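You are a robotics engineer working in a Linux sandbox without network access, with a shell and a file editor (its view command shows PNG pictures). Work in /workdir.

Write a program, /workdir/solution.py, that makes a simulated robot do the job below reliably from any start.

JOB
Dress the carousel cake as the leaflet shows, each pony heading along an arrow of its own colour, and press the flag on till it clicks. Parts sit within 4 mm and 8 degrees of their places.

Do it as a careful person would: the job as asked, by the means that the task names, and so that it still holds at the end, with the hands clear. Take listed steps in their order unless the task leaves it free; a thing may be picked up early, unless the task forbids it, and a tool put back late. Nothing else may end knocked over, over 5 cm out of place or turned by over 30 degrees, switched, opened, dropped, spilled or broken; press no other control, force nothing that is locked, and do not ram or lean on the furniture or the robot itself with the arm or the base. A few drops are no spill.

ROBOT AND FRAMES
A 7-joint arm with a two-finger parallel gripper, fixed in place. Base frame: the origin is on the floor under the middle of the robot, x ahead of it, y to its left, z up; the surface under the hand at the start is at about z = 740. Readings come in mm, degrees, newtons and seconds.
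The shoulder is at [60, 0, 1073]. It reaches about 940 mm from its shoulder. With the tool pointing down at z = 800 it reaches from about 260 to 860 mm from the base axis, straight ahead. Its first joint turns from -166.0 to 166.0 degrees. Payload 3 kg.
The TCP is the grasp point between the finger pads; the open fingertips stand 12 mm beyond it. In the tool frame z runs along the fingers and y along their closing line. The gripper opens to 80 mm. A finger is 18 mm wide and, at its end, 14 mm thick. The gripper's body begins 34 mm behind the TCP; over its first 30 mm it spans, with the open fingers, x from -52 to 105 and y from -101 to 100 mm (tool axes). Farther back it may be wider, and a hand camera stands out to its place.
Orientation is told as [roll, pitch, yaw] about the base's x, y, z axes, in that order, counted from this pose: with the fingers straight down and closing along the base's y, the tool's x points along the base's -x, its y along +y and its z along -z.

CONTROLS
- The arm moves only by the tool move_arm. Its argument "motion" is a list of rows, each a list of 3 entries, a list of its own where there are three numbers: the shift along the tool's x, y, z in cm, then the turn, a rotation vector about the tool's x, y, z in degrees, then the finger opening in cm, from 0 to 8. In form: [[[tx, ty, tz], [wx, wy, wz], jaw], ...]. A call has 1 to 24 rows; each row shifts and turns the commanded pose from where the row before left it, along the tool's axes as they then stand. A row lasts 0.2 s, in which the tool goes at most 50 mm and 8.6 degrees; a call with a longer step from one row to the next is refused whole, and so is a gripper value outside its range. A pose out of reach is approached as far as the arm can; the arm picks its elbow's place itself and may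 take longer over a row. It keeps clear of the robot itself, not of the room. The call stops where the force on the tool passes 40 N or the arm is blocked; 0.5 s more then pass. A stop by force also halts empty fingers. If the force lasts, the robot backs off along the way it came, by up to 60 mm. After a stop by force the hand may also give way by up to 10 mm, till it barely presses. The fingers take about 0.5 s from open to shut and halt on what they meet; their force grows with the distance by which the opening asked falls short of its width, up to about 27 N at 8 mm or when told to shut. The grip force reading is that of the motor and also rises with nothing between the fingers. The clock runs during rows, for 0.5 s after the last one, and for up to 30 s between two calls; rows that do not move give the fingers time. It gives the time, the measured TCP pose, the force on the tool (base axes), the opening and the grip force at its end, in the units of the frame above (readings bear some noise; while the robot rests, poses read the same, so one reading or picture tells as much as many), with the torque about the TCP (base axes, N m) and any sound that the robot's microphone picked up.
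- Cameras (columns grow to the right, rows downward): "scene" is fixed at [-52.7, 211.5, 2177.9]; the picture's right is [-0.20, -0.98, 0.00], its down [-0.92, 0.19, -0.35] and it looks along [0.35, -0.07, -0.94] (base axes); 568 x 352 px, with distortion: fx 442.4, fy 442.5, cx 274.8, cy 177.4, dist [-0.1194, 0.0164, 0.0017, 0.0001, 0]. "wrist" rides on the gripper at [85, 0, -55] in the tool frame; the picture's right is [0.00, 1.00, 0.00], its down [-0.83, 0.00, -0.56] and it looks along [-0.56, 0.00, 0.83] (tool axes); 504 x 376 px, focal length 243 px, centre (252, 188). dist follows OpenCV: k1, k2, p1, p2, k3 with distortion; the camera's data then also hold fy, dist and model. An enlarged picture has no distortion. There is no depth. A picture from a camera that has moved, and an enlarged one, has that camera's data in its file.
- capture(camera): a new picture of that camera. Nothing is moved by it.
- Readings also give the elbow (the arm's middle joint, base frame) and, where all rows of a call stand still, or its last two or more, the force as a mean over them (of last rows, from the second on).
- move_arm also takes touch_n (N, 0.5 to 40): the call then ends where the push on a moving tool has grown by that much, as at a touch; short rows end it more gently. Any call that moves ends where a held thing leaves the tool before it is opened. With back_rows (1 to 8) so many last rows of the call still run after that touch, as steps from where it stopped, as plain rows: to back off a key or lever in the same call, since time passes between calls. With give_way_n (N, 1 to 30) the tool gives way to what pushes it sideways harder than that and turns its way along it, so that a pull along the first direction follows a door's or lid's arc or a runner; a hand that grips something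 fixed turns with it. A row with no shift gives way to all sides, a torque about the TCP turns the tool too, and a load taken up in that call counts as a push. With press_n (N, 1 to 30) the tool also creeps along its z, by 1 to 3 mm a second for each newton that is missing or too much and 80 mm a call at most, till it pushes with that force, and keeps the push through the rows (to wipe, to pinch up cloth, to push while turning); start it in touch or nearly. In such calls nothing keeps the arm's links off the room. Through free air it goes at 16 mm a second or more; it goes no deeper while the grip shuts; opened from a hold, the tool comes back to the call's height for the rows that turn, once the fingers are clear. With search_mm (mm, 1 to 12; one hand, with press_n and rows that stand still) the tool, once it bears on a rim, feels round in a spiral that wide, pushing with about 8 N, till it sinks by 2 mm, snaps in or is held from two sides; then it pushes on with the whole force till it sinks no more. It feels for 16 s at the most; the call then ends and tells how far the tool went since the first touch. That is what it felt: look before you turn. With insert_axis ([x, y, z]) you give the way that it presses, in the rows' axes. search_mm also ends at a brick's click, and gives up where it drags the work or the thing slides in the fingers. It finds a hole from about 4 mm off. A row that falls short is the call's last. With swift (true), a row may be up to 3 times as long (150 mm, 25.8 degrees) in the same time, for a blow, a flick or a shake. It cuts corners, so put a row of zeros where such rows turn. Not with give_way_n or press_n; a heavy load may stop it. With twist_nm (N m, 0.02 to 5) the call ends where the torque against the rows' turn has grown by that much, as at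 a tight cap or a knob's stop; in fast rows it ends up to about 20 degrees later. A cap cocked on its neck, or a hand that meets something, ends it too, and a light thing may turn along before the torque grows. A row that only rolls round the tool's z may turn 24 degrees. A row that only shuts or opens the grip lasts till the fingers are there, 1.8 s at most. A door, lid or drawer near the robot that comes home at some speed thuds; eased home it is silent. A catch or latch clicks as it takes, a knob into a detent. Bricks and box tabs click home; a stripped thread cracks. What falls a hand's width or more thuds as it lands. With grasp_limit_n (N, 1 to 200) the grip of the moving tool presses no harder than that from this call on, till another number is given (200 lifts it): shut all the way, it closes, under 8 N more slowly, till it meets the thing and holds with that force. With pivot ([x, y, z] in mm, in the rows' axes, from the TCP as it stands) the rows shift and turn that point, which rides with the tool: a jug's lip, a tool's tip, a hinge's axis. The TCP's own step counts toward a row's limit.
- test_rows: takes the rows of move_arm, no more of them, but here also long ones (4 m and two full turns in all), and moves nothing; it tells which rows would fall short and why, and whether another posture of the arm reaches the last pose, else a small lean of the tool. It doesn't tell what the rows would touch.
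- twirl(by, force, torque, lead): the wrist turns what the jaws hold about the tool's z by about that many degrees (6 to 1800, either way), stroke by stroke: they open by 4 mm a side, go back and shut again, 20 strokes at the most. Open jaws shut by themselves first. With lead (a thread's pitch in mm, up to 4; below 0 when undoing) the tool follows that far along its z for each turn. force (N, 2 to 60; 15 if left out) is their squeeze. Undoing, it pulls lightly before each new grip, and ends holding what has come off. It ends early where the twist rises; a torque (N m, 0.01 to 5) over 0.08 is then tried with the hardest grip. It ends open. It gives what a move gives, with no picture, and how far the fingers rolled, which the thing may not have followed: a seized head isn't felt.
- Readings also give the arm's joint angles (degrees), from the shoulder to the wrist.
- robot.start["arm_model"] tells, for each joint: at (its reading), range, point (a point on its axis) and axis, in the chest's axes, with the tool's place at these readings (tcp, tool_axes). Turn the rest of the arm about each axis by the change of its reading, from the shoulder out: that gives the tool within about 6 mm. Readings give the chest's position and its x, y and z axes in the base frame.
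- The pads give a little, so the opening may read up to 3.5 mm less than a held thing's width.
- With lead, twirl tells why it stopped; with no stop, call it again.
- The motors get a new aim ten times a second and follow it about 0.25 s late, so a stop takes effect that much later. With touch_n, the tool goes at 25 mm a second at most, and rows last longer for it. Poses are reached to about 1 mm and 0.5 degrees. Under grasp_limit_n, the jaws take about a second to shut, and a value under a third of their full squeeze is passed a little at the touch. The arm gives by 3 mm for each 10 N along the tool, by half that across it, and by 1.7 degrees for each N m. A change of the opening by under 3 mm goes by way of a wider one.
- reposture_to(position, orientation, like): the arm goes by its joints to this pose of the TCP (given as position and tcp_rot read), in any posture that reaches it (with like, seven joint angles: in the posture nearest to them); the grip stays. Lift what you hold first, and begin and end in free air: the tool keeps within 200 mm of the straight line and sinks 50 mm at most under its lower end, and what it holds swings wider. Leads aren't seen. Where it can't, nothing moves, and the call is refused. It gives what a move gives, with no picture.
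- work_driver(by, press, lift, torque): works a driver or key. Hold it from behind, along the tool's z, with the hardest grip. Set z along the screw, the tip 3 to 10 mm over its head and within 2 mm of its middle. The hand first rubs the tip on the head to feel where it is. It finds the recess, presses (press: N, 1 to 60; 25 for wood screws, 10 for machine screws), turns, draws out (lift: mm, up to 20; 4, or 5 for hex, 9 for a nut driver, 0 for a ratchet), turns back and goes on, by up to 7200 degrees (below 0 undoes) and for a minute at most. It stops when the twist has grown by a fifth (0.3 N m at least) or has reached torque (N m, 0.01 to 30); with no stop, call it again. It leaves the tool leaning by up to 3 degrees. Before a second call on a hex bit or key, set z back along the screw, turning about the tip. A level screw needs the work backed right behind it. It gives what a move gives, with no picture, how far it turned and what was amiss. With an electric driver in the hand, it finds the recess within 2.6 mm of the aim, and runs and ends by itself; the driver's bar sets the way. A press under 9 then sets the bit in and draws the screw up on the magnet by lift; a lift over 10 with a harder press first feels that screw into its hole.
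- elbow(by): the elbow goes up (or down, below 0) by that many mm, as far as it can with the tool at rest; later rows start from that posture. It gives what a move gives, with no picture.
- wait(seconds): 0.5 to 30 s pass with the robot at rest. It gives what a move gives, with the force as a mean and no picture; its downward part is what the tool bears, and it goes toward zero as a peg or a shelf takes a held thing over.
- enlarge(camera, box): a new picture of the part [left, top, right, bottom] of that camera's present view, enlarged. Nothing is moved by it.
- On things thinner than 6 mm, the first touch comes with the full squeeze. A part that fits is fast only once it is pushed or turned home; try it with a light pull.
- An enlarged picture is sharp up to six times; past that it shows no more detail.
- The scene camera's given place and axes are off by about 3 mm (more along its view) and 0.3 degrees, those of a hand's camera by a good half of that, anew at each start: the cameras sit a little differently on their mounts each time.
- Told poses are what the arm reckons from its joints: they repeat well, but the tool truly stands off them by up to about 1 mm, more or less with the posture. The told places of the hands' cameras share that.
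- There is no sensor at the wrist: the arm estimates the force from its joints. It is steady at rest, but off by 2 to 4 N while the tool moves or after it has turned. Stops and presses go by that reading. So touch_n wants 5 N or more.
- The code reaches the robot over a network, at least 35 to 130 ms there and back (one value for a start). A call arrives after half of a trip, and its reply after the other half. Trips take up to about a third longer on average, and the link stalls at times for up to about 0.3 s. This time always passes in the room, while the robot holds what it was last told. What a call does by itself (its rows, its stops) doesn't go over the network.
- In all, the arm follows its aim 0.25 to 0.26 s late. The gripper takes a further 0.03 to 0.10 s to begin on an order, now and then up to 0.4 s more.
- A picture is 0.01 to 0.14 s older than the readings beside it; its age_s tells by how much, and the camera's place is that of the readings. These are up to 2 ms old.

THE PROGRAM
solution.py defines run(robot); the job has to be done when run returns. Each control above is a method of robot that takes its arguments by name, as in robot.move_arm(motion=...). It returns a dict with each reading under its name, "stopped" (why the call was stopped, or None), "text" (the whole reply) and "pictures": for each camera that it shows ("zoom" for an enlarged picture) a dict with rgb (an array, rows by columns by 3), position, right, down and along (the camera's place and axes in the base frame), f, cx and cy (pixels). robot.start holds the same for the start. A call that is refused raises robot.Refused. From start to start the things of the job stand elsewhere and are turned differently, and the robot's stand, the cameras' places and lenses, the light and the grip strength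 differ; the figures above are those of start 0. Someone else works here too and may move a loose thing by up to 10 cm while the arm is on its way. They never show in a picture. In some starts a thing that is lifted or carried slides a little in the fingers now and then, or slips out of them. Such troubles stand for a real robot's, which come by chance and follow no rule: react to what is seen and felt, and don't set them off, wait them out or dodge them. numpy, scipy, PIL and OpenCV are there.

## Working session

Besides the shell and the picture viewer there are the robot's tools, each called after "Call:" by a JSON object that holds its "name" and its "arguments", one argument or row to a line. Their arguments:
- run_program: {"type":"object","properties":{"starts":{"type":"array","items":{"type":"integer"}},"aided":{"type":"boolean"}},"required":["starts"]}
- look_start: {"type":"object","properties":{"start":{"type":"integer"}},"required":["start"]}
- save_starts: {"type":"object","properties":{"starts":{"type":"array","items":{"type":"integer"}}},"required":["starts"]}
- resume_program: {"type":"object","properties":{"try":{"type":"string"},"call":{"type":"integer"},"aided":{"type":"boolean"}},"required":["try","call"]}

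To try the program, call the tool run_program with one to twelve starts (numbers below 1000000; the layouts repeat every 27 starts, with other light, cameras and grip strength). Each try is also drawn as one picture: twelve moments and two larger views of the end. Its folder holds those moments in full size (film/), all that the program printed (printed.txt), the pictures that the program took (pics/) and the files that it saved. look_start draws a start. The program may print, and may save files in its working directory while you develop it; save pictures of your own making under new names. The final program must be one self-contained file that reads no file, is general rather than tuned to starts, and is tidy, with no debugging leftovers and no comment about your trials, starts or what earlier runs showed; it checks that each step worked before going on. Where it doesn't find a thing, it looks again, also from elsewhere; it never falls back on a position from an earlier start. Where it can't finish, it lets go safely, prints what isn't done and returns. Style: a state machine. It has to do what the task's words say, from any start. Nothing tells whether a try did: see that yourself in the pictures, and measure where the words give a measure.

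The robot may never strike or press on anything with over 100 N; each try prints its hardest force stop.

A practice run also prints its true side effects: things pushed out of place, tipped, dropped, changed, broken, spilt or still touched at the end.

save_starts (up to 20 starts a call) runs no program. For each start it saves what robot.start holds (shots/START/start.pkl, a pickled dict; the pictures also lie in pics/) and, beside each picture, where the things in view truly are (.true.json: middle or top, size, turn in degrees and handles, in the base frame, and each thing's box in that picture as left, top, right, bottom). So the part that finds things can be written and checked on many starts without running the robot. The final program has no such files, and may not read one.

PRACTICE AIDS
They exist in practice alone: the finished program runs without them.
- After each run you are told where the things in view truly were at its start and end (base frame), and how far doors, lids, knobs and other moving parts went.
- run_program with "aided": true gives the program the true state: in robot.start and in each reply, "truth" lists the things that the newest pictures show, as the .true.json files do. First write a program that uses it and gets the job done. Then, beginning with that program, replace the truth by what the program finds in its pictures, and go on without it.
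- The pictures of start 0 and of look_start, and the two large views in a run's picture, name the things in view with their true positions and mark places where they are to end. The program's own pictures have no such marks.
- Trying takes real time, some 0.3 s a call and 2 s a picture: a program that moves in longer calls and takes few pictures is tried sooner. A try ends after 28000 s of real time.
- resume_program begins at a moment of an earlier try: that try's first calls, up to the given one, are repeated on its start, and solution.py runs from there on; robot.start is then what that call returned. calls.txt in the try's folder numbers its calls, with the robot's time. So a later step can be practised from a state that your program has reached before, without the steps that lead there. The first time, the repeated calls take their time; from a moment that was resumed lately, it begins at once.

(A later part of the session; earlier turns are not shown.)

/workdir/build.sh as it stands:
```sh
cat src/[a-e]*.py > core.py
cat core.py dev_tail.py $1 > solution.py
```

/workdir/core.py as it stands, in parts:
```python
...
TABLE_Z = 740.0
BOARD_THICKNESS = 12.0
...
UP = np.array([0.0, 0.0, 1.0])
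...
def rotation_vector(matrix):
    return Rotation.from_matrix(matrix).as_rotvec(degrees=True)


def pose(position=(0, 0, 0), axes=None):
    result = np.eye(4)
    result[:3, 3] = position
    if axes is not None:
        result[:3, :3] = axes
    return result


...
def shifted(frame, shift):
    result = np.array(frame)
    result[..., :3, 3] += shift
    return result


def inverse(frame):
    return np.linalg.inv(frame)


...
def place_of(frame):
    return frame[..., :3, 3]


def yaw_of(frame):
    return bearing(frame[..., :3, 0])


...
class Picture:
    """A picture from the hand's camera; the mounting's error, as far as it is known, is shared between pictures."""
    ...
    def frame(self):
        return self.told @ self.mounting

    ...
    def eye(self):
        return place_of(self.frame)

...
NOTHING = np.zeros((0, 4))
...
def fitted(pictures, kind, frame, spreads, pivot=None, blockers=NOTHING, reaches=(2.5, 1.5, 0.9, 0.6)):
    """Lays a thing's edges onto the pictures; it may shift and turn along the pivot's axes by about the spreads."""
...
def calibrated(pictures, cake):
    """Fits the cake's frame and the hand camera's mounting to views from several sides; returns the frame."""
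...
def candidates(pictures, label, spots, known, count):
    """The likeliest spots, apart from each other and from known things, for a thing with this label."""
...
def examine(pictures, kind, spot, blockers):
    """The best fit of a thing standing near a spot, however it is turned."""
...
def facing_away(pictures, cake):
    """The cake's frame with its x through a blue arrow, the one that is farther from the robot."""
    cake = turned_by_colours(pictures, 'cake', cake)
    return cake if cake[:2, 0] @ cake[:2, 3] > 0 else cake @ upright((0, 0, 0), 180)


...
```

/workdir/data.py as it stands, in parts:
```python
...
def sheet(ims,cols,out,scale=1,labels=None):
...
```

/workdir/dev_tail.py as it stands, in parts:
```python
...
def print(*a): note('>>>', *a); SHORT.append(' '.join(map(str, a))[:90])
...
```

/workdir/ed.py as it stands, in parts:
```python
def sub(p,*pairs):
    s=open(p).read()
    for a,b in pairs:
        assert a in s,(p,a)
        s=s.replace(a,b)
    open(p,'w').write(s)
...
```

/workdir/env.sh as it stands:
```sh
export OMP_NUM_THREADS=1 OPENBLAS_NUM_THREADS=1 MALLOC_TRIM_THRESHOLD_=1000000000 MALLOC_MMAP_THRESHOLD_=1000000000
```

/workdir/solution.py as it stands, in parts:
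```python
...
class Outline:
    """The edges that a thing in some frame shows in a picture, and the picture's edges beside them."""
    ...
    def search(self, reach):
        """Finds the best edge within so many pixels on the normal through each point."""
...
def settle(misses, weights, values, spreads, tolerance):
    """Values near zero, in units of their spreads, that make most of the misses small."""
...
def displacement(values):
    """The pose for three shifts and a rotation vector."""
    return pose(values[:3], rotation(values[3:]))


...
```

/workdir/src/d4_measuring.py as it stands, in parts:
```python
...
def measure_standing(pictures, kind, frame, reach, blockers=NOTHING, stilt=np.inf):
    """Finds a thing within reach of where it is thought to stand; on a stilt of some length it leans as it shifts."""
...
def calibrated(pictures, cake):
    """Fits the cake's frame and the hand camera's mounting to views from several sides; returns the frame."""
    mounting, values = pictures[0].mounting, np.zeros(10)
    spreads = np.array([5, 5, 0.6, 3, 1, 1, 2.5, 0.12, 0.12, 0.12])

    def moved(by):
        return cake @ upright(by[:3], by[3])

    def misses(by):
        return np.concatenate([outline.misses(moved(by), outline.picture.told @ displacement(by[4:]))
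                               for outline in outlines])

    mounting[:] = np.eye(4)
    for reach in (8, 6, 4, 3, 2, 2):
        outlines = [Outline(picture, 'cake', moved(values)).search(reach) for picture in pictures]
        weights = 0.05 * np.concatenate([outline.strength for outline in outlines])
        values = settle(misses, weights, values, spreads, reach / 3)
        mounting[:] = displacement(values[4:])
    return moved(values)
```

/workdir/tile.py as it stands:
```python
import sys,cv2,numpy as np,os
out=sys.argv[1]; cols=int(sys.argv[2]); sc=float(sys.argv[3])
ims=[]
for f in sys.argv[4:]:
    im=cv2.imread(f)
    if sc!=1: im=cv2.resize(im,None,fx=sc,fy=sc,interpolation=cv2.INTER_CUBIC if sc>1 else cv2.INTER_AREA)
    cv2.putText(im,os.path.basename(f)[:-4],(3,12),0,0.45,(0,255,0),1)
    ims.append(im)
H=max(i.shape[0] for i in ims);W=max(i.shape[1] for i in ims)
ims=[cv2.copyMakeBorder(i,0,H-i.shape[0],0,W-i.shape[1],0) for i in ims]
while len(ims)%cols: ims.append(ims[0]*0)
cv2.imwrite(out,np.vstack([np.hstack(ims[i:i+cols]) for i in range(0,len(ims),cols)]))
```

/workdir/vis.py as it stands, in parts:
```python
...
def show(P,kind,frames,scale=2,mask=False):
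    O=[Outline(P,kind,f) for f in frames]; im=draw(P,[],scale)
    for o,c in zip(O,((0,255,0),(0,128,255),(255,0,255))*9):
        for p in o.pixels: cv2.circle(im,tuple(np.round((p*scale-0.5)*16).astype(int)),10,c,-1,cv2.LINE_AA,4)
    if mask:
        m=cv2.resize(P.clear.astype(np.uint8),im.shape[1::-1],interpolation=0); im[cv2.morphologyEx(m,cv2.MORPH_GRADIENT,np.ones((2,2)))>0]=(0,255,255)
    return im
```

```bash
cd /workdir; cat src/d1_pictures.py src/d3_fitting.py; cat data.py vis.py shw.py
```

```text
# ----------------------------------------------------------------------------------------------
# Pictures
# ----------------------------------------------------------------------------------------------
# Each paint as conditions on a pixel's tints: (mix of the tints, value that does not fit, value that fits fully).
ROSY, WARM, LIGHT = np.eye(3)
COOL = [(WARM, 0.6, 0.3), (ROSY, 0.4, 0.25), (ROSY, -0.4, -0.25)]
PAINTS = {'pink': [(ROSY, 0.2, 0.5)], 'yellow': [(ROSY, -0.42, -0.65), (WARM, 1.1, 1.45)], 'blue': COOL,
          'white': COOL + [(LIGHT, -0.2, -0.05)], 'green': [(ROSY + WARM, -0.2, -0.5), (ROSY, -0.2, -0.45)],
          'dark': [(LIGHT, -0.1, -0.3)]}


def sample(image, pixels):
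    """The image's values at pixel coordinates of shape (rows, columns, 2)."""
    if not pixels.size:
        return np.zeros(pixels.shape[:2] + image.shape[2:], np.float32)
    return cv2.remap(image, (pixels - 0.5).astype(np.float32), None, cv2.INTER_LINEAR, borderMode=cv2.BORDER_REPLICATE)


class Picture:
    """A picture from the hand's camera; the mounting's error, as far as it is known, is shared between pictures."""

    def __init__(self, data, mounting, tool, opening):
        self.rgb, self.mounting, self.tool, self.opening = data['rgb'], mounting, tool, opening
        axes = np.column_stack([data['right'], data['down'], data['along']])
        self.told = pose(data['position'], Rotation.from_matrix(axes).as_matrix())
        self.focal = np.array([data['f'], data.get('fy', data['f'])], float)
        self.distortion = data.get('dist')
        self.centre = np.array([data['cx'], data['cy']], float)
        self.size = np.array(self.rgb.shape[1::-1])
        self.grains = {}

    @property
    def frame(self):
        return self.told @ self.mounting

    @property
    def eye(self):
        return place_of(self.frame)

    def scale_at(self, points):
        """Pixels per mm at these points."""
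        return self.focal[0] / np.maximum((points - self.eye) @ self.frame[:3, 2], 1)

    def project(self, points, frame=None):
        """Pixel coordinates of points; those that the lens cannot see land far outside."""
        frame = self.frame if frame is None else frame
        local = (np.asarray(points, float) - frame[:3, 3]) @ frame[:3, :3]
        plane = local[..., :2] / np.maximum(local[..., 2:], 1e-3)
        if self.distortion is not None:
            k1, k2, p1, p2, k3 = self.distortion
            square = np.minimum((plane ** 2).sum(-1, keepdims=True), 2.0)
            plane = (plane * (1 + square * (k1 + square * (k2 + square * k3)) + 2 * (plane @ [p2, p1])[..., None])
                     + square * [p2, p1])
        return np.clip(plane * self.focal + self.centre, -1e4, 1e4)

    def clear(self):
        """Where the picture shows the room rather than its border or the fingers."""
        mask = np.zeros(self.rgb.shape[:2], np.uint8)
        mask[3:-3, 3:-3] = 1
        corners = hand_corners(self.opening + 5).reshape(-1, len(CORNERS), 3)
        for box in corners[len(HAND_BOXES):]:
            cv2.fillConvexPoly(mask, cv2.convexHull(self.project(transform(self.tool, box)).astype(np.int32)), 0)
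        return mask.astype(bool)

    def look_up(self, image, pixels):
        cells = np.clip(pixels, 0, self.size - 1).astype(int)
        return image[cells[..., 1], cells[..., 0]]

    def shows(self, pixels):
        return self.look_up(self.clear, pixels)

    def opponent(self):
        """Brightness and two colour differences, lightly smoothed."""
        mix = np.array([(0.33, 0.34, 0.33), (1.0, -1.0, 0.0), (0.0, 0.8, -0.8)], np.float32)
        return cv2.GaussianBlur(self.rgb.astype(np.float32) @ mix.T, (0, 0), 0.7)

    def tints(self):
        """How rosy and how warm each pixel is, whatever its brightness, and how much lighter than its surroundings."""
        mix = np.array([(1, -2, 1), (1, 0, -1), (0, 1, 0)], np.float32)
        tints = np.log(cv2.GaussianBlur(self.rgb.astype(np.float32), (0, 0), 0.6) + 6) @ mix.T
        tints[..., 2] -= cv2.GaussianBlur(tints[..., 2].copy(), (0, 0), 0.025 * self.focal[0])
        return tints

    def paint(self, name):
        """How well each pixel fits one of the kit's paints, from 0 to 1."""
        return np.prod([ramp(self.tints @ np.float32(mix), low, high) for mix, low, high in PAINTS[name]], 0)

    def grain(self, blur):
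        """The direction across the edges near each pixel, as a complex number of twice its angle."""
        blur = 1.25 ** round(np.log(max(blur, 0.5)) / np.log(1.25))
        if blur not in self.grains:
            across, down = (cv2.Sobel(self.opponent, cv2.CV_32F, dx, 1 - dx) / 8 for dx in (1, 0))
            energy = (across ** 2 + down ** 2).sum(2) + (0.025 * (self.opponent[..., 0] + 25)) ** 2
            field = np.dstack([(across ** 2 - down ** 2).sum(2) / energy, 2 * (across * down).sum(2) / energy])
            field = cv2.GaussianBlur(field, (0, 0), blur) - cv2.GaussianBlur(field, (0, 0), 4 * blur)
            self.grains[blur] = field[..., 0] + 1j * field[..., 1]
        return self.grains[blur]


class Camera:
    """Aims the hand's camera and takes pictures, whole or enlarged round a place."""

    def __init__(self, robot, arm):
        self.robot, self.arm = robot, arm
        self.mounting = np.eye(4)
        self.lens = self.whole()
        self.on_tool = inverse(arm.tool) @ self.lens.told

    def _picture(self, data):
        return Picture(data, self.mounting, self.arm.tool, self.arm.opening)

    def whole(self):
        return self._picture(self.robot.capture(camera='wrist')['pictures']['wrist'])

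    def enlarged(self, points):
        """A picture that just holds these points."""
        size = self.lens.size
        pixels = np.clip(self.lens.project(points, self.arm.tool @ self.on_tool), 0, size)
        low, high = pixels.min(0), pixels.max(0)
        half = size * np.clip(((high - low + 8) / size).max(), 1 / 6, 1) / 2
        if half[0] > 0.45 * size[0]:
            return self.whole()
        middle = np.clip((low + high) / 2, half, size - half)
        box = [int(round(value)) for value in (*(middle - half), *(middle + half))]
        return self._picture(self.robot.enlarge(camera='wrist', box=box)['pictures']['zoom'])

    def close_up(self, kind, frame, margin, below=0.0):
        """A picture of a thing with a margin round it, and with more room along its axis below it."""
        shape = np.vstack([SHAPES[kind], SHAPES[kind] - (0, 0, below, 0)])
        offsets = np.vstack([np.eye(3), -np.eye(3)])[:, None] * (shape[:, 3:] + margin)
        return self.enlarged(transform(frame, (shape[:, :3] + offsets).reshape(-1, 3)))

    def viewing_pose(self, target, away, yaw, pitch):
        """The tool pose from which the camera looks at a target so far away."""
        tool = tool_pose((0, 0, 0), yaw, pitch)
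        camera = tool @ self.on_tool
        return shifted(tool, target - camera[:3, 2] * away - place_of(camera))

    def aim_at(self, target, away, yaw, pitch):
        """Brings the camera to look at a target, as nearly as wished as the arm can; False if it cannot at all."""
        changes = list(itertools.product((0, 90), (0, 20, -20, 45, -45, 90, -90), (0, -15, 15, -30)))
        poses = [self.viewing_pose(target, *np.add((away, yaw, pitch), change)) for change in changes]
        ways = self.arm.planner.approaches(poses, 0, 80, least=25)
        ways.sort(key=lambda way: way.cost + np.abs(changes[way.index]) @ (0.12, 0.25, 0.33))
        for way in ways[:4]:
            try:
                self.arm.travel(way)
            except NoWay:
                continue
            if self.arm.jaw < 80:
                self.arm.set_jaw(80)
            return True
        return False


# ----------------------------------------------------------------------------------------------
# Laying a thing's edges onto the edges in pictures
# ----------------------------------------------------------------------------------------------
NOTHING = np.zeros((0, 4))


def hidden_by(blockers, eye, points):
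    """Which points lie behind one of the balls."""
    rays, offsets = unit(points - eye), blockers[:, :3] - eye
    along = rays @ offsets.T
    passing = (offsets ** 2).sum(1) - along ** 2 < blockers[:, 3] ** 2
    return (passing & (along > 0) & (along + blockers[:, 3] < np.linalg.norm(points - eye, axis=1)[:, None])).any(1)


class Outline:
    """The edges that a thing in some frame shows in a picture, and the picture's edges beside them."""

    def __init__(self, picture, kind, frame, blockers=NOTHING):
        self.picture = picture
        points, directions = visible_edges(LOOKS[kind], transform(inverse(frame), picture.eye[None])[0])
        world = transform(frame, points)
        pixels = picture.project(world)
        along = picture.project(transform(frame, points + 0.1 * directions)) - pixels
        length = np.linalg.norm(along, axis=1) / (0.1 * picture.scale_at(world))
        good = picture.shows(pixels) & (length > 0.25) & ~hidden_by(blockers, picture.eye, world)
        self.points, self.directions, self.pixels = points[good], directions[good], pixels[good]
        self.normals = unit(along[good])[:, ::-1] * [1, -1]
        self.share = good.sum() / max(1, (length > 0.25).sum())
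        self.scale = picture.scale_at(world).mean() if len(world) else 1.0
        self.found = self.strength = None

    def search(self, reach):
        """Finds the best edge within so many pixels on the normal through each point."""
        steps = np.arange(-np.ceil(reach) - 1.5, np.ceil(reach) + 1.6, 0.5)
        line = self.pixels[:, None] + self.normals[:, None] * steps[:, None]
        beside = self.normals[:, None, ::-1] * [1.2, -1.2]
        strips = np.array([sample(self.picture.opponent, line + side * beside) for side in range(-2, 3)])
        colours = strips.mean(0)
        slope = np.linalg.norm(colours[:, 2:] - colours[:, :-2], axis=2)
        peaks = (slope[:, 1:-1] >= slope[:, 2:]) & (slope[:, 1:-1] > slope[:, :-2])
        askew = np.linalg.norm(strips[3:].mean(0) - strips[:2].mean(0), axis=2)[:, 2:-2] / 3.6
        floor = 0.02 * (colours[:, 2:-2, 0] + 20)
        strength = peaks * slope[:, 1:-1] ** 2 / (slope[:, 1:-1] ** 2 + 4 * askew ** 2 + floor ** 2)
        worth = strength * slope[:, 1:-1] ** 0.25 * np.exp(-0.8 * (steps[2:-2] / reach) ** 2)
        best, rows = worth.argmax(1), np.arange(len(line))
        before, peak, after = (slope[rows, best + shift] for shift in range(3))
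        offset = steps[best + 2] + 0.25 * np.clip((after - before) / np.maximum(2 * peak - before - after, 1e-6), -1, 1)
        self.strength = strength[rows, best]
        self.found = self.pixels + self.normals * offset[:, None]
        return self

    def misses(self, frame, camera=None):
        """How many pixels each edge of the thing lies from the edge found for it."""
        return ((self.picture.project(transform(frame, self.points), camera) - self.found) * self.normals).sum(1)

    def agreement(self, frames, slack):
        """How well the picture's edges run along these ones in each of many frames, give or take slack mm."""
        grain = self.picture.grain(slack * self.scale)
        chosen = np.arange(len(self.points)) * 0.618 % 1 * len(self.points) < 120
        pixels = self.picture.project(transform(frames, self.points[chosen]))
        along = self.picture.project(transform(frames, (self.points + 0.1 * self.directions)[chosen])) - pixels
        expected = -np.exp(2j * np.arctan2(along[..., 1], along[..., 0]))
        return ((self.picture.look_up(grain, pixels) * expected.conj()).real * self.picture.shows(pixels)).mean(1)


def settle(misses, weights, values, spreads, tolerance):
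    """Values near zero, in units of their spreads, that make most of the misses small."""
    now = misses(values)
    slopes = np.column_stack([(misses(values + step) - now) / 0.01 if step.any() else 0 * now
                              for step in np.diag(spreads) * 0.01])
    change = np.zeros(len(values))
    for _ in range(8):
        trust = weights / (1 + ((now + slopes @ change) / tolerance) ** 2) ** 1.5 / tolerance ** 2
        normal = slopes.T @ (slopes * trust[:, None]) + np.eye(len(values))
        change = -np.linalg.solve(normal, slopes.T @ (trust * now) + values / np.maximum(spreads, 1e-9))
    return values + change * spreads


def displacement(values):
    """The pose for three shifts and a rotation vector."""
    return pose(values[:3], rotation(values[3:]))


class Sighting:
    """A frame for a thing, with the share of its edges that the pictures bear out."""

    def __init__(self, frame, support):
        self.frame, self.support = frame, support


def fitted(pictures, kind, frame, spreads, pivot=None, blockers=NOTHING, reaches=(2.5, 1.5, 0.9, 0.6)):
    """Lays a thing's edges onto the pictures; it may shift and turn along the pivot's axes by about the spreads."""
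    pivot = pose(place_of(frame)) if pivot is None else pivot
    values, spreads, rest = np.zeros(6), np.array(spreads, float), inverse(pivot) @ frame

    def moved(by):
        return pivot @ displacement(by) @ rest

    def outlines(reach):
        drawn = [Outline(picture, kind, moved(values), blockers) for picture in pictures]
        return [outline.search(max(1.5, reach * outline.scale)) for outline in drawn if outline.share > 0.2]

    for reach in reaches:
        seen = outlines(reach)
        if not seen:
            return Sighting(frame, 0.0)
        tolerance = np.concatenate([np.full(len(o.points), max(0.6, 0.25 * reach * o.scale)) for o in seen])
        values = settle(lambda by: np.concatenate([outline.misses(moved(by)) for outline in seen]),
                        0.2 * np.concatenate([outline.strength for outline in seen]), values, spreads, tolerance)
    borne = [o.strength * np.exp(-0.5 * (o.misses(moved(values)) / (0.6 + 0.06 * o.scale)) ** 2) for o in outlines(0.4)]
    return Sighting(moved(values), np.concatenate(borne).mean() if borne else 0.0)


def displacements(*ranges):
    """The poses for all combinations of three shifts and three turns."""
    values = np.array(list(itertools.product(*[np.atleast_1d(entry) for entry in ranges])), float)
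    frames = np.tile(np.eye(4), (len(values), 1, 1))
    frames[:, :3, 3], frames[:, :3, :3] = values[:, :3], rotation(values[:, 3:])
    return frames


def span(reach, step):
    return np.arange(-np.floor(reach / step), np.floor(reach / step) + 1) * step


def likeliest(pictures, kind, starts, moves, slack, count, blockers=NOTHING):
    """The few distinct frames, out of all moves from all starts, in which a thing best agrees with the pictures."""
    frames, score = np.array(starts)[:, None] @ moves, np.zeros((len(starts), len(moves)))
    for (index, start), picture in itertools.product(enumerate(starts), pictures):
        outline = Outline(picture, kind, start, blockers)
        if outline.share > 0.2:
            score[index] += np.concatenate([outline.agreement(batch, slack) for batch in batches(frames[index], 200)])
    frames, score = frames.reshape(-1, 4, 4), score.ravel()
    marks = transform(frames, SHAPES[kind][::max(1, len(SHAPES[kind]) // 6), :3] + [3, 0, 0])
    chosen = []
    while len(chosen) < count and np.isfinite(score.max()):
        chosen.append(frames[score.argmax()])
        score[np.linalg.norm(marks - marks[score.argmax()], axis=2).max(1) < 1.5 + 2 * slack] = -np.inf
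    return chosen


def best_of(sightings):
    return max(sightings, key=lambda sighting: sighting.support, default=Sighting(np.eye(4), 0.0))
import pickle,glob,json,cv2,numpy as np,re,os
from core import *
def runs(pat='01[23]_*'): return sorted(glob.glob('runs/'+pat))
def log(run):
    L=pickle.load(open(run+'/log.pkl','rb'))
    ns=sorted({int(os.path.basename(f).split('_')[0]) for f in glob.glob(run+'/pics/*.png')})
    E=[e for e in L if e['cam']]
    assert len(ns)==len(E),(run,len(ns),len(E))
    for e,n in zip(E,ns): e['file']=n
    last=None
    for e in L:
        if 'position' in e['reply'] and (last is None or e['call'] not in ('capture','enlarge')): last=e['reply']
        e['tool']=tool_pose(last['position'],last['tcp_rot'][2],last['tcp_rot'][1],last['tcp_rot'][0]); e['opening']=last['opening']
    return L
def rawpic(run,e,cam=None):
    cam=cam or e['cam'][0]
    f=f"{run}/pics/{e['file']:03d}_{cam}"
    d=json.load(open(f+'.json')); d['rgb']=cv2.imread(f+'.png')[:,:,::-1].copy(); return d
def pic(run,e,mounting=None,cam=None):
    if mounting is None: mounting=e['extra'].get('mounting',np.eye(4))
    if isinstance(mounting,dict): mounting=mounting['wrist']
    return Picture(rawpic(run,e,cam),mounting,e['tool'],e['opening'])
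def pics(L,pat): return [e for e in L if e['cam'] and re.search(pat,e['tag'])]
def tool_at(L,e):
    r=[x for x in L if x['n']<=e['n'] and 'position' in x['reply']][-1]['reply']
    return tool_pose(r['position'],r['tcp_rot'][2],r['tcp_rot'][1],r['tcp_rot'][0])
def sheet(ims,cols,out,scale=1,labels=None):
    o=[]
    for i,im in enumerate(ims):
        im=np.ascontiguousarray(im[:,:,::-1]) if im.ndim==3 else cv2.cvtColor(im,cv2.COLOR_GRAY2BGR)
        if scale!=1: im=cv2.resize(im,None,fx=scale,fy=scale,interpolation=cv2.INTER_AREA if scale<1 else cv2.INTER_CUBIC)
        if labels: cv2.putText(im,str(labels[i]),(3,12),0,0.45,(0,255,0),1)
        o.append(im)
    H=max(i.shape[0] for i in o);W=max(i.shape[1] for i in o)
    o=[cv2.copyMakeBorder(i,0,H-i.shape[0]+2,0,W-i.shape[1]+2,0) for i in o]
    while len(o)%cols: o.append(o[0]*0)
    cv2.imwrite(out,np.vstack([np.hstack(o[i:i+cols]) for i in range(0,len(o),cols)]))
def true_cake(L):
    t=[t for t in L[0]['reply']['truth'] if t['name']=='iced cake'][0]
    return upright((t['centre'][0],t['centre'][1],752),t['yaw']+90)
from data import *
def draw(P,outs,scale=2,found=False,col=(0,255,0)):
    im=cv2.resize(P.rgb,None,fx=scale,fy=scale,interpolation=cv2.INTER_CUBIC)
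    g=200/max(60,np.percentile(im,97)); im=np.clip(im*g,0,255).astype(np.uint8)
    for o in outs:
        for p in o.pixels: cv2.circle(im,tuple(np.round((p*scale-0.5)*16).astype(int)),10,col,-1,cv2.LINE_AA,4)
        if found and o.found is not None:
            for p,s in zip(o.found,o.strength):
                if s>0.5: cv2.circle(im,tuple(np.round((p*scale-0.5)*16).astype(int)),10,(0,128,255),-1,cv2.LINE_AA,4)
    return im
def calib(ps,cake,mount=True,verbose=False):
    M=ps[0].mounting; v=np.zeros(10); sp=np.array([5,5,0.6,3, 1.0,1.0,2.5,.12,.12,.12])
    if not mount: sp[4:]=1e-3
    fr=lambda v: cake@upright(v[:3],v[3])
    for reach in (8,6,4,3,2,2):
        M['wrist']=displacement(v[4:]) if mount else M['wrist']
        O=[Outline(p,'cake',fr(v)) for p in ps]
        for o in O: o.search(reach)
        f=lambda v: np.concatenate([o.misses(fr(v),o.picture.told@displacement(v[4:]) if mount else None) for o in O])
        v=settle(f,np.concatenate([o.strength for o in O])*0.05,v,sp,reach/3)
    if mount: M['wrist']=displacement(v[4:])
    return fr(v),v,O,f(v)
def mounted(r,L=None):
    f=r+'/cal.pkl'
    if os.path.exists(f): return pickle.load(open(f,'rb'))
    L=L or log(r); M={'wrist':np.eye(4),'scene':np.eye(4)}
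    ps=[pic(r,e,M) for e in pics(L,'^cake') if e['call']=='enlarge']
    c=calib(ps,true_cake(L))[0]
    pickle.dump((M,c),open(f,'wb')); return M,c
def fit(ps,kind,frame,sp=(3,3,1,1e-3,1e-3,3),reaches=(3,2,1.2,0.8,0.8),hides=None):
    v=np.zeros(6); sp=np.array(sp,float); fr=lambda v: frame@displacement(v)
    for reach in reaches:
        O=[Outline(p,kind,fr(v)) for p in ps]
        for o in O: o.search(max(2,reach*o.picture.scale_at(place_of(frame)+UP*40)))
        f=lambda v: np.concatenate([o.misses(fr(v)) for o in O])
        v=settle(f,np.concatenate([o.strength for o in O])*0.2,v,sp,max(0.7,reach*0.6))
    O=[Outline(p,kind,fr(v)) for p in ps]
    for o in O: o.search(2)
    return fr(v),v,O
def crop(im,O,scale,m=20):
    p=np.vstack([o.pixels for o in O])*scale; a=np.maximum(p.min(0)-m,0).astype(int); b=(p.max(0)+m).astype(int)
    return im[a[1]:b[1],a[0]:b[0]]
def rectify(P,frame,xs,zs,y,k=12,marks=None):
    X,Z=np.meshgrid(np.arange(xs[0],xs[1],1/k)+.5/k,np.arange(zs[1],zs[0],-1/k)-.5/k)
    px=P.project(transform(frame,np.stack([X,np.full_like(X,y),Z],-1).reshape(-1,3))).reshape(X.shape+(2,))
    im=cv2.remap(P.rgb,(px-.5).astype(np.float32),None,cv2.INTER_CUBIC); im=np.clip(im*(230/np.percentile(im,99)),0,255).astype(np.uint8)
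    for x in range(int(np.ceil(xs[0]/5))*5,xs[1],5):
        for z in range(int(np.ceil(zs[0]/5))*5,zs[1],5):
            cv2.circle(im,(int((x-xs[0])*k),int((zs[1]-z)*k)),2 if x%10 or z%10 else 3,(0,255,255),-1)
        if x%10==0: cv2.putText(im,str(x),(int((x-xs[0])*k)-8,im.shape[0]-4),0,.5,(0,255,255))
    for z in range(int(np.ceil(zs[0]/10))*10,zs[1],10): cv2.putText(im,str(z),(2,int((zs[1]-z)*k)+5),0,.5,(0,255,255))
    if marks is not None: cv2.polylines(im,[np.round(np.c_[marks[:,0]-xs[0],zs[1]-marks[:,1]]*k*16).astype(np.int32)],True,(0,255,0),1,cv2.LINE_AA,4)
    return im
FLAGS={1:(375,-84,-118),2:(288,169,-86),3:(303,17,-99),6:(460,7,-140),10:(310,282,133),15:(369,209,-70),18:(392,264,128),20:(311,-102,-56),21:(437,188,73),25:(355,-39,168)}
def start_of(r): return int(r.split('start')[1])
def true_flag(r):
    if start_of(r) not in FLAGS: return None
    x,y,a=FLAGS[start_of(r)]; return upright(np.array([x,y,752.])-15*heading(float(a)),a)

def show(P,kind,frames,scale=2,mask=False):
    O=[Outline(P,kind,f) for f in frames]; im=draw(P,[],scale)
    for o,c in zip(O,((0,255,0),(0,128,255),(255,0,255))*9):
        for p in o.pixels: cv2.circle(im,tuple(np.round((p*scale-0.5)*16).astype(int)),10,c,-1,cv2.LINE_AA,4)
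    if mask:
        m=cv2.resize(P.clear.astype(np.uint8),im.shape[1::-1],interpolation=0); im[cv2.morphologyEx(m,cv2.MORPH_GRADIENT,np.ones((2,2)))>0]=(0,255,255)
    return im
from vis import *
import sys
r=glob.glob('runs/'+sys.argv[1])[0]; L=log(r); a,b=int(sys.argv[2]),int(sys.argv[3])
E=[e for e in L if e['cam'] and a<=e['n']<=b and e['n']>0]
sheet([rawpic(r,e)['rgb'] for e in E],int(sys.argv[4]) if len(sys.argv)>4 else 3,'pics/s.png',float(sys.argv[5]) if len(sys.argv)>5 else 1,[f"{e['n']} {e['tag']}" for e in E])
```

```bash
cd /workdir; . ./env.sh; P=runs/032_start163/pics; python tile.py pics/s.png 4 0.8 $P/006_wrist.png $P/008_zoom.png $P/011_zoom.png $P/016_zoom.png $P/021_zoom.png $P/026_zoom.png $P/030_zoom.png $P/035_zoom.png $P/039_zoom.png $P/045_zoom.png $P/049_zoom.png $P/053_zoom.png $P/058_zoom.png $P/064_zoom.png $P/067_zoom.png $P/072_zoom.png; cat $P/011_zoom.json; cat $P/012_wrist.json
```

```text
{"position": [484.6, 337.4, 1118.1], "right": [0.9849, 0.1732, -0.0014], "down": [0.152, -0.86, 0.4872], "along": [0.0832, -0.4801, -0.8733], "f": 662.9, "cx": 253.4, "cy": 212.5, "age_s": 0.025}{"position": [484.5, 337.6, 1118.0], "right": [0.9848, 0.1732, -0.0015], "down": [0.152, -0.8599, 0.4873], "along": [0.0832, -0.4802, -0.8732], "f": 243.3, "cx": 252.0, "cy": 188.0, "age_s": 0.042}
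```

View /workdir/pics/s.png

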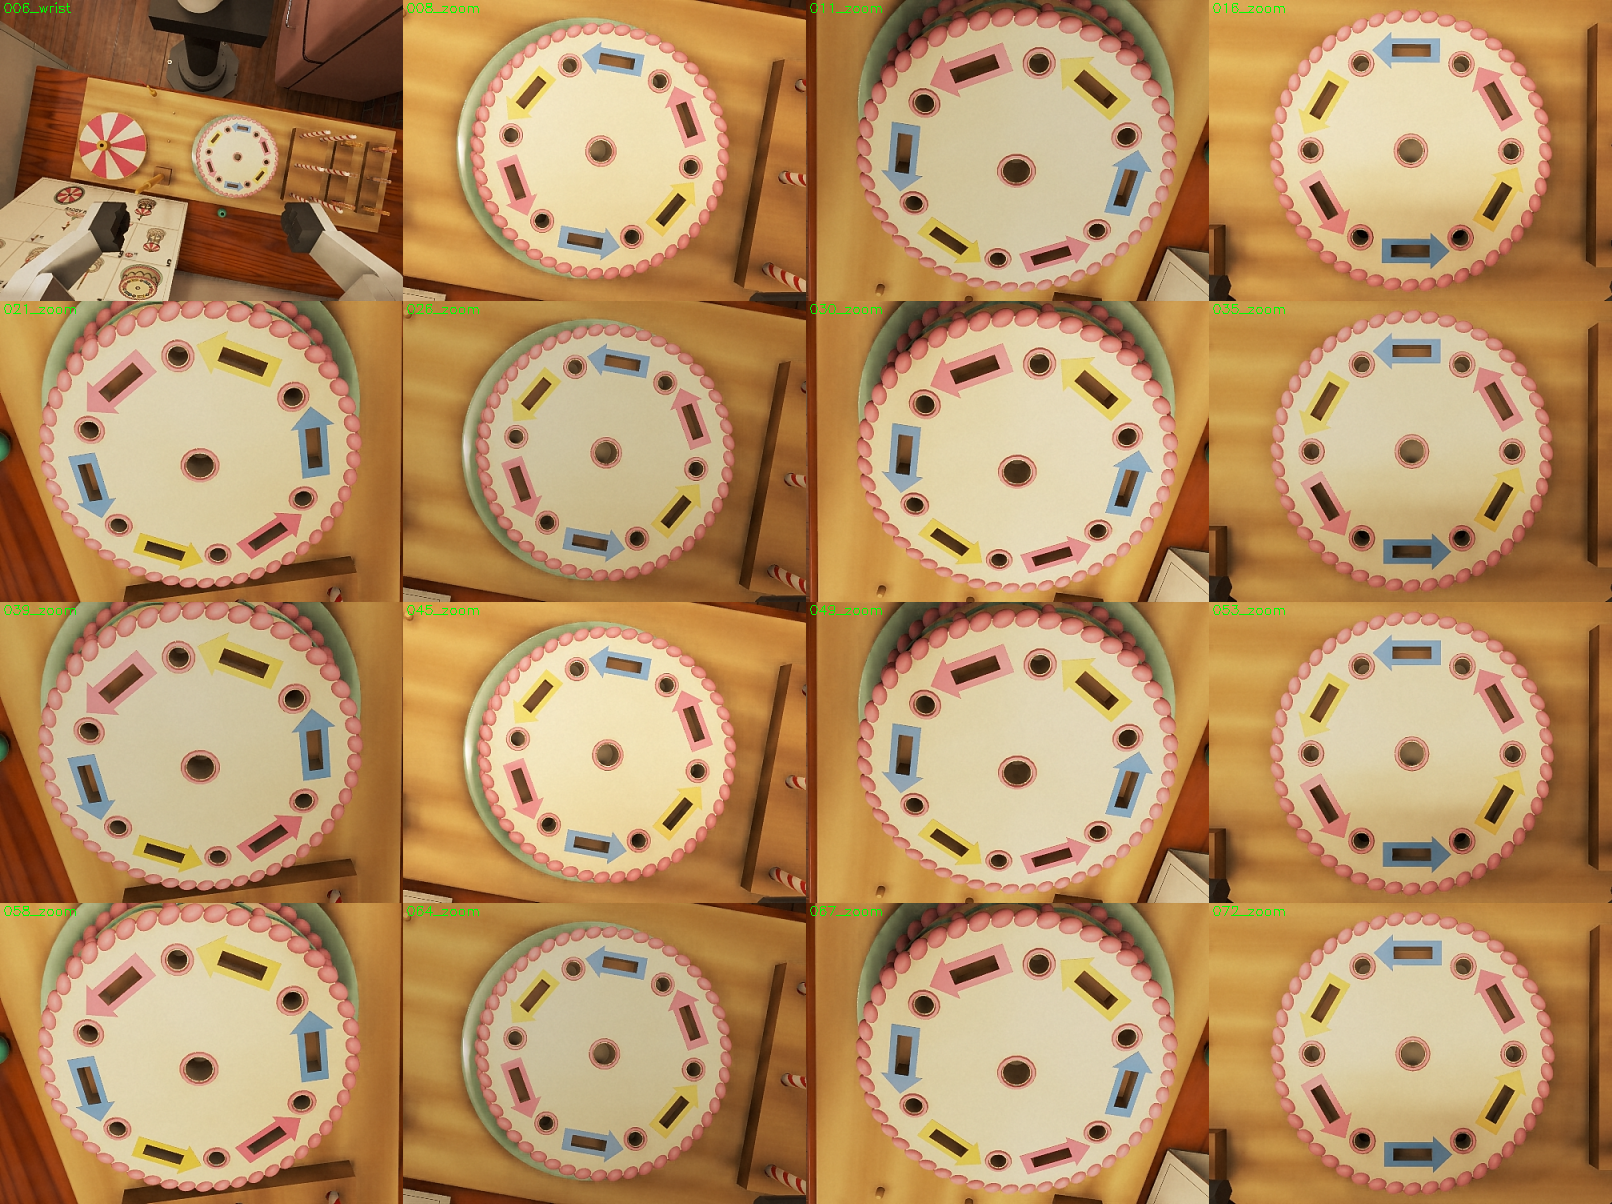

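```bash
cd /workdir; . ./env.sh; cat > c163.py <<'E'
from data import *
import vis
r='runs/032_start163'
def load(run,n,cam,M):
    f=f'{run}/pics/{n:03d}_{cam}'; d=json.load(open(f+'.json')); d['rgb']=cv2.imread(f+'.png')[:,:,::-1].copy()
    axes=np.column_stack([d['right'],d['down'],d['along']]); told=pose(d['position'],Rotation.from_matrix(axes).as_matrix())
    on=pose((85,0,-55),Rotation.from_matrix(np.column_stack([(0,1,0),(-.83,0,-.56),(-.56,0,.83)])).as_matrix())
    return Picture(d,M,told@inverse(on),80)
if __name__=='__main__':
  M=np.eye(4)
  spots = np.array(list(itertools.product(range(-100, 800, 4), range(-700, 750, 4), [TABLE_Z + BOARD_THICKNESS])))
  for w,z,cs in ((6,8,(11,16,21)),(25,26,(30,35,39)),(44,45,(49,53,58)),(63,64,(67,72,77))):
    spot=candidates([load(r,w,'wrist',M)],'cake',spots,NOTHING,3)[0]
    p=load(r,z,'zoom',M); s=examine([p],'cake',spot,NOTHING)
    cake=facing_away([p],shifted(s.frame,UP*(spot[2]-s.frame[2,3])))
    ps=[load(r,c,'zoom',M) for c in cs]
    c2=calibrated(ps,cake)
    print(spot,round(s.support,2),place_of(s.frame).round(1),round(yaw_of(cake),1),'->',place_of(c2).round(1),round(yaw_of(c2),1),'M',place_of(M).round(2),rotation_vector(M[:3,:3]).round(2),
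      round(fitted(ps,'cake',c2,np.zeros(6),reaches=()).support,3),[round(fitted([q],'cake',c2,np.zeros(6),reaches=()).support,2) for q in ps],[round(fitted([q],'cake',c2,(3,3,3,1,1,1)).support,2) for q in ps])
    if w==6: sheet([vis.show(q,'cake',[c2],2) for q in ps],2,'pics/s.png',0.8)
E
python c163.py
```

```text
[512. 180. 752.] 0.92 [512.7 177.7 754.5] -0.0 -> [512.4 177.4 752.1] -0.1 M [-0.43 -0.36  1.91] [ 0.01 -0.03  0.  ] 0.425 [np.float64(0.19), np.float64(0.92), np.float64(0.17)] [np.float64(0.23), np.float64(0.93), np.float64(0.23)]
[512. 176. 752.] 0.92 [512.5 177.  752.4] -0.0 -> [512.5 177.  752.3] -0.0 M [-0.56 -0.39  1.79] [ 0.02 -0.04  0.01] 0.427 [np.float64(0.2), np.float64(0.92), np.float64(0.17)] [np.float64(0.23), np.float64(0.92), np.float64(0.23)]
[512. 176. 752.] 0.92 [512.2 176.8 752.7] -0.0 -> [512.5 177.1 752.2] -0.1 M [-0.68 -0.44  1.77] [ 0.01 -0.05  0.  ] 0.424 [np.float64(0.19), np.float64(0.91), np.float64(0.17)] [np.float64(0.23), np.float64(0.93), np.float64(0.23)]
[512. 176. 752.] 0.92 [512.4 176.2 752.6] -0.0 -> [515.2 175.4 751.7] -0.0 M [-1.75  1.61  2.71] [-0.1  -0.15 -0.01] 0.914 [np.float64(0.9), np.float64(0.92), np.float64(0.92)] [np.float64(0.92), np.float64(0.93), np.float64(0.92)]
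```

```bash
cd /workdir; . ./env.sh; cat ed.py
python - <<'E'
from ed import *
sub('src/d4_measuring.py',("""    mounting[:] = np.eye(4)
    for reach in (8, 6, 4, 3, 2, 2):
        outlines = [Outline(picture, 'cake', moved(values)).search(reach) for picture in pictures]
        weights = 0.05 * np.concatenate([outline.strength for outline in outlines])
        values = settle(misses, weights, values, spreads, reach / 3)
        mounting[:] = displacement(values[4:])
""","""    mounting[:] = np.eye(4)
    frames = [measure_standing([picture], 'cake', cake, 14).frame for picture in pictures]
    for reach, tolerance in ((3, 8), (6, 2), (4, 1.3), (3, 1), (2, 0.7), (2, 0.7)):
        outlines = [Outline(picture, 'cake', frame).search(reach) for picture, frame in zip(pictures, frames)]
        weights = 0.05 * np.concatenate([outline.strength for outline in outlines])
        values = settle(misses, weights, values, spreads, tolerance)
        mounting[:], frames = displacement(values[4:]), [moved(values)] * len(pictures)
"""))
E
sh build.sh; cp good_032.py solution.py; python c163.py
cat > ev_cal.py <<'E'
from c163 import *
import sys, good_032 as old, time
from multiprocessing import Pool
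def one(r):
    fs=sorted(os.path.basename(f)[:-4] for f in glob.glob(r+'/pics/*.png'))
    zs=[f for f in fs if 'zoom' in f][:4]; w=[f for f in fs if 'wrist' in f and f<zs[0]][-1]
    spots = np.array(list(itertools.product(range(-100, 800, 4), range(-700, 750, 4), [TABLE_Z + BOARD_THICKNESS])))
    rng=np.random.default_rng(int(r.split('start')[1])); out=[]
    for k in range(6):
        E=np.eye(4) if k==0 else displacement(np.r_[rng.normal(0,2,2),rng.normal(0,2),rng.normal(0,.15,3)])
        M=np.eye(4)
        def L(f):
            p=load(r,int(f[:3]),f[4:],M); p.told=p.told@E; return p
        spot=candidates([L(w)],'cake',spots,NOTHING,3)[0]
        p=L(zs[0]); s=examine([p],'cake',spot,NOTHING)
        cake=facing_away([p],shifted(s.frame,UP*(spot[2]-s.frame[2,3])))
        ps=[L(f) for f in zs[1:]]; res=[]
        for cal in (old.calibrated,calibrated):
            c2=cal(ps,cake); res.append((fitted(ps,'cake',c2,np.zeros(6),reaches=()).support,place_of(c2),place_of(M).copy()))
        if k==0: ref=res[1][1]; m0=res[1][2]
        out.append(f'{s.support:.2f}|{res[0][0]:.2f}/{res[1][0]:.2f} d{np.linalg.norm(res[1][1]-ref):.1f}')
    return r[5:]+' '+str(m0.round(1))+' '+'  '.join(out)
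if __name__=='__main__':
    with Pool(4) as P:
        for l in P.imap(one,sorted(glob.glob('runs/028_*')+glob.glob('runs/032_*'))): print(l,flush=True)
E
nproc; time python ev_cal.py
```

```text
def sub(p,*pairs):
    s=open(p).read()
    for a,b in pairs:
        assert a in s,(p,a)
        s=s.replace(a,b)
    open(p,'w').write(s)
def between(p,a,b=None):
    s=open(p).read(); i=s.index(a); return s[i:s.index(b,i)] if b else s[i:]
[512. 180. 752.] 0.92 [512.7 177.7 754.5] -0.0 -> [515.  175.7 751.2] -0.1 M [-1.67  1.55  3.1 ] [-0.11 -0.14 -0.01] 0.903 [np.float64(0.9), np.float64(0.9), np.float64(0.91)] [np.float64(0.92), np.float64(0.93), np.float64(0.92)]
[516. 176. 752.] 0.92 [515.7 175.4 751.1] -0.0 -> [515.2 175.3 751.6] -0.0 M [-1.78  1.6   2.82] [-0.11 -0.14 -0.01] 0.889 [np.float64(0.88), np.float64(0.88), np.float64(0.91)] [np.float64(0.92), np.float64(0.92), np.float64(0.92)]
[516. 176. 752.] 0.92 [515.6 175.3 751.5] 0.0 -> [515.  175.4 751.2] -0.0 M [-1.68  1.48  3.24] [-0.09 -0.16 -0.  ] 0.904 [np.float64(0.9), np.float64(0.9), np.float64(0.91)] [np.float64(0.92), np.float64(0.93), np.float64(0.93)]
[516. 176. 752.] 0.92 [515.5 174.9 751. ] -0.0 -> [515.2 175.4 751.7] -0.0 M [-1.75  1.61  2.7 ] [-0.1  -0.15 -0.01] 0.913 [np.float64(0.9), np.float64(0.92), np.float64(0.92)] [np.float64(0.92), np.float64(0.93), np.float64(0.92)]
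1
028_start140 [0.5 0.5 1.9] 0.93|0.90/0.90 d0.0  0.92|0.42/0.89 d0.1  0.91|0.85/0.85 d0.1  0.92|0.88/0.88 d0.1  0.93|0.90/0.90 d0.0  0.93|0.90/0.90 d0.0
028_start141 [ 0.1  0.9 -3.7] 0.90|0.90/0.90 d0.0  0.90|0.42/0.89 d0.1  0.89|0.89/0.89 d0.1  0.89|0.41/0.41 d3.5  0.89|0.89/0.89 d0.0  0.89|0.89/0.89 d0.1
028_start142 [0.4 0.2 0.9] 0.93|0.88/0.88 d0.0  0.93|0.38/0.88 d0.2  0.93|0.88/0.88 d0.0  0.93|0.88/0.88 d0.0  0.93|0.89/0.89 d0.1  0.93|0.88/0.88 d0.0
028_start143 [-0.4  0.2  0.5] 0.92|0.88/0.88 d0.0  0.92|0.44/0.88 d0.1  0.92|0.44/0.87 d0.1  0.92|0.88/0.88 d0.0  0.92|0.43/0.88 d0.0  0.92|0.88/0.88 d0.0
028_start144 [-0.9 -0.  -0.9] 0.88|0.90/0.90 d0.0  0.86|0.90/0.90 d0.0  0.88|0.89/0.89 d0.0  0.88|0.89/0.89 d0.0  0.82|0.89/0.89 d0.0  0.85|0.90/0.90 d0.0
028_start145 [-0.5  0.5 -1.3] 0.90|0.73/0.73 d0.0  0.90|0.73/0.73 d0.2  0.90|0.73/0.73 d0.0  0.90|0.73/0.73 d0.0  0.86|0.72/0.72 d0.0  0.88|0.12/0.72 d0.3
028_start146 [-1.2  0.  -2.7] 0.91|0.90/0.90 d0.0  0.91|0.90/0.90 d0.0  0.91|0.90/0.89 d0.0  0.91|0.42/0.88 d0.1  0.91|0.90/0.90 d0.1  0.91|0.90/0.90 d0.0
028_start147 [ 0.4  0.4 -3.5] 0.85|0.87/0.87 d0.0  0.85|0.41/0.86 d0.0  0.79|0.85/0.85 d0.0  0.85|0.86/0.86 d0.1  0.83|0.87/0.87 d0.1  0.85|0.87/0.87 d0.1
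028_start148 [-0.8 -0.2 -0.1] 0.91|0.92/0.92 d0.0  0.91|0.92/0.92 d0.1  0.90|0.42/0.90 d0.2  0.88|0.42/0.90 d0.0  0.90|0.92/0.92 d0.1  0.90|0.42/0.92 d0.0
028_start149 [ 0.3 -1.9  0.6] 0.90|0.90/0.90 d0.0  0.90|0.87/0.87 d0.0  0.90|0.42/0.89 d0.0  0.90|0.41/0.89 d0.0  0.90|0.89/0.89 d0.0  0.90|0.89/0.89 d0.0
028_start150 [ 0.1 -0.7  0.6] 0.88|0.88/0.88 d0.0  0.82|0.86/0.86 d0.0  0.82|0.85/0.85 d0.1  0.86|0.86/0.86 d0.1  0.86|0.87/0.86 d0.1  0.88|0.88/0.88 d0.0
028_start151 [-0.1  0.4  0.3] 0.92|0.92/0.92 d0.0  0.89|0.17/0.92 d0.1  0.90|0.92/0.92 d0.0  0.92|0.92/0.92 d0.1  0.91|0.92/0.92 d0.1  0.90|0.91/0.91 d0.0
032_start152 [ 0.8 -0.5 -1.4] 0.86|0.89/0.89 d0.0  0.85|0.89/0.89 d0.0  0.85|0.36/0.89 d0.2  0.86|0.88/0.88 d0.1  0.85|0.88/0.88 d0.1  0.85|0.88/0.88 d0.0
032_start153 [0. 0. 0.] 0.09|0.00/0.00 d0.0  0.00|0.07/0.08 d296.8  0.00|0.08/0.07 d337.5  0.10|0.00/0.00 d43.0  0.10|0.00/0.00 d46.0  0.00|0.07/0.08 d293.4
032_start154 [-0.8  0.7 -1.1] 0.88|0.77/0.77 d0.0  0.85|0.76/0.76 d0.0  0.88|0.77/0.77 d0.0  0.86|0.41/0.77 d0.1  0.88|0.77/0.77 d0.0  0.87|0.41/0.76 d0.1
032_start155 [ 0.3 -0.  -1.1] 0.92|0.91/0.91 d0.0  0.91|0.43/0.91 d0.1  0.91|0.91/0.91 d0.0  0.91|0.42/0.91 d0.0  0.92|0.91/0.91 d0.0  0.91|0.37/0.91 d0.2
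032_start156 [ 0.3  1.8 -0.8] 0.89|0.91/0.91 d0.0  0.90|0.91/0.91 d0.0  0.87|0.91/0.91 d0.1  0.88|0.39/0.91 d0.1  0.90|0.92/0.92 d0.0  0.87|0.91/0.91 d0.0
032_start157 [ 0.  -0.2  0.3] 0.92|0.91/0.91 d0.0  0.91|0.40/0.91 d0.1  0.91|0.91/0.91 d0.0  0.91|0.37/0.91 d0.2  0.92|0.91/0.91 d0.0  0.91|0.89/0.88 d0.1
032_start158 [ 0.7 -1.  -2.4] 0.91|0.90/0.90 d0.0  0.89|0.41/0.88 d0.1  0.88|0.89/0.89 d0.0  0.87|0.90/0.90 d0.1  0.86|0.89/0.89 d0.0  0.89|0.89/0.89 d0.0
032_start159 [ 0.6 -1.8  1. ] 0.89|0.81/0.81 d0.0  0.88|0.81/0.81 d0.2  0.87|0.42/0.80 d0.0  0.86|0.80/0.80 d0.1  0.88|0.80/0.80 d0.1  0.88|0.42/0.79 d0.2
032_start160 [1.6 0.7 0.3] 0.91|0.82/0.82 d0.0  0.91|0.44/0.81 d0.1  0.91|0.82/0.82 d0.0  0.91|0.82/0.82 d0.0  0.91|0.43/0.81 d0.1  0.91|0.82/0.82 d0.0
032_start161 [0.9 0.2 2.3] 0.92|0.90/0.90 d0.0  0.92|0.89/0.89 d0.0  0.92|0.89/0.89 d0.1  0.92|0.90/0.90 d0.0  0.92|0.89/0.89 d0.0  0.92|0.89/0.89 d0.0
032_start162 [-0.3  0.1  4.1] 0.89|0.89/0.89 d0.0  0.89|0.89/0.89 d0.0  0.88|0.42/0.88 d0.1  0.88|0.89/0.89 d0.0  0.89|0.89/0.89 d0.0  0.89|0.89/0.89 d0.0
032_start163 [-1.7  1.5  3.1] 0.92|0.43/0.90 d0.0  0.92|0.42/0.89 d0.0  0.92|0.42/0.90 d0.0  0.92|0.43/0.89 d0.1  0.92|0.38/0.36 d8.1  0.92|0.43/0.90 d0.1
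real	1m29.642s
user	2m57.159s
sys	0m0.331s
```

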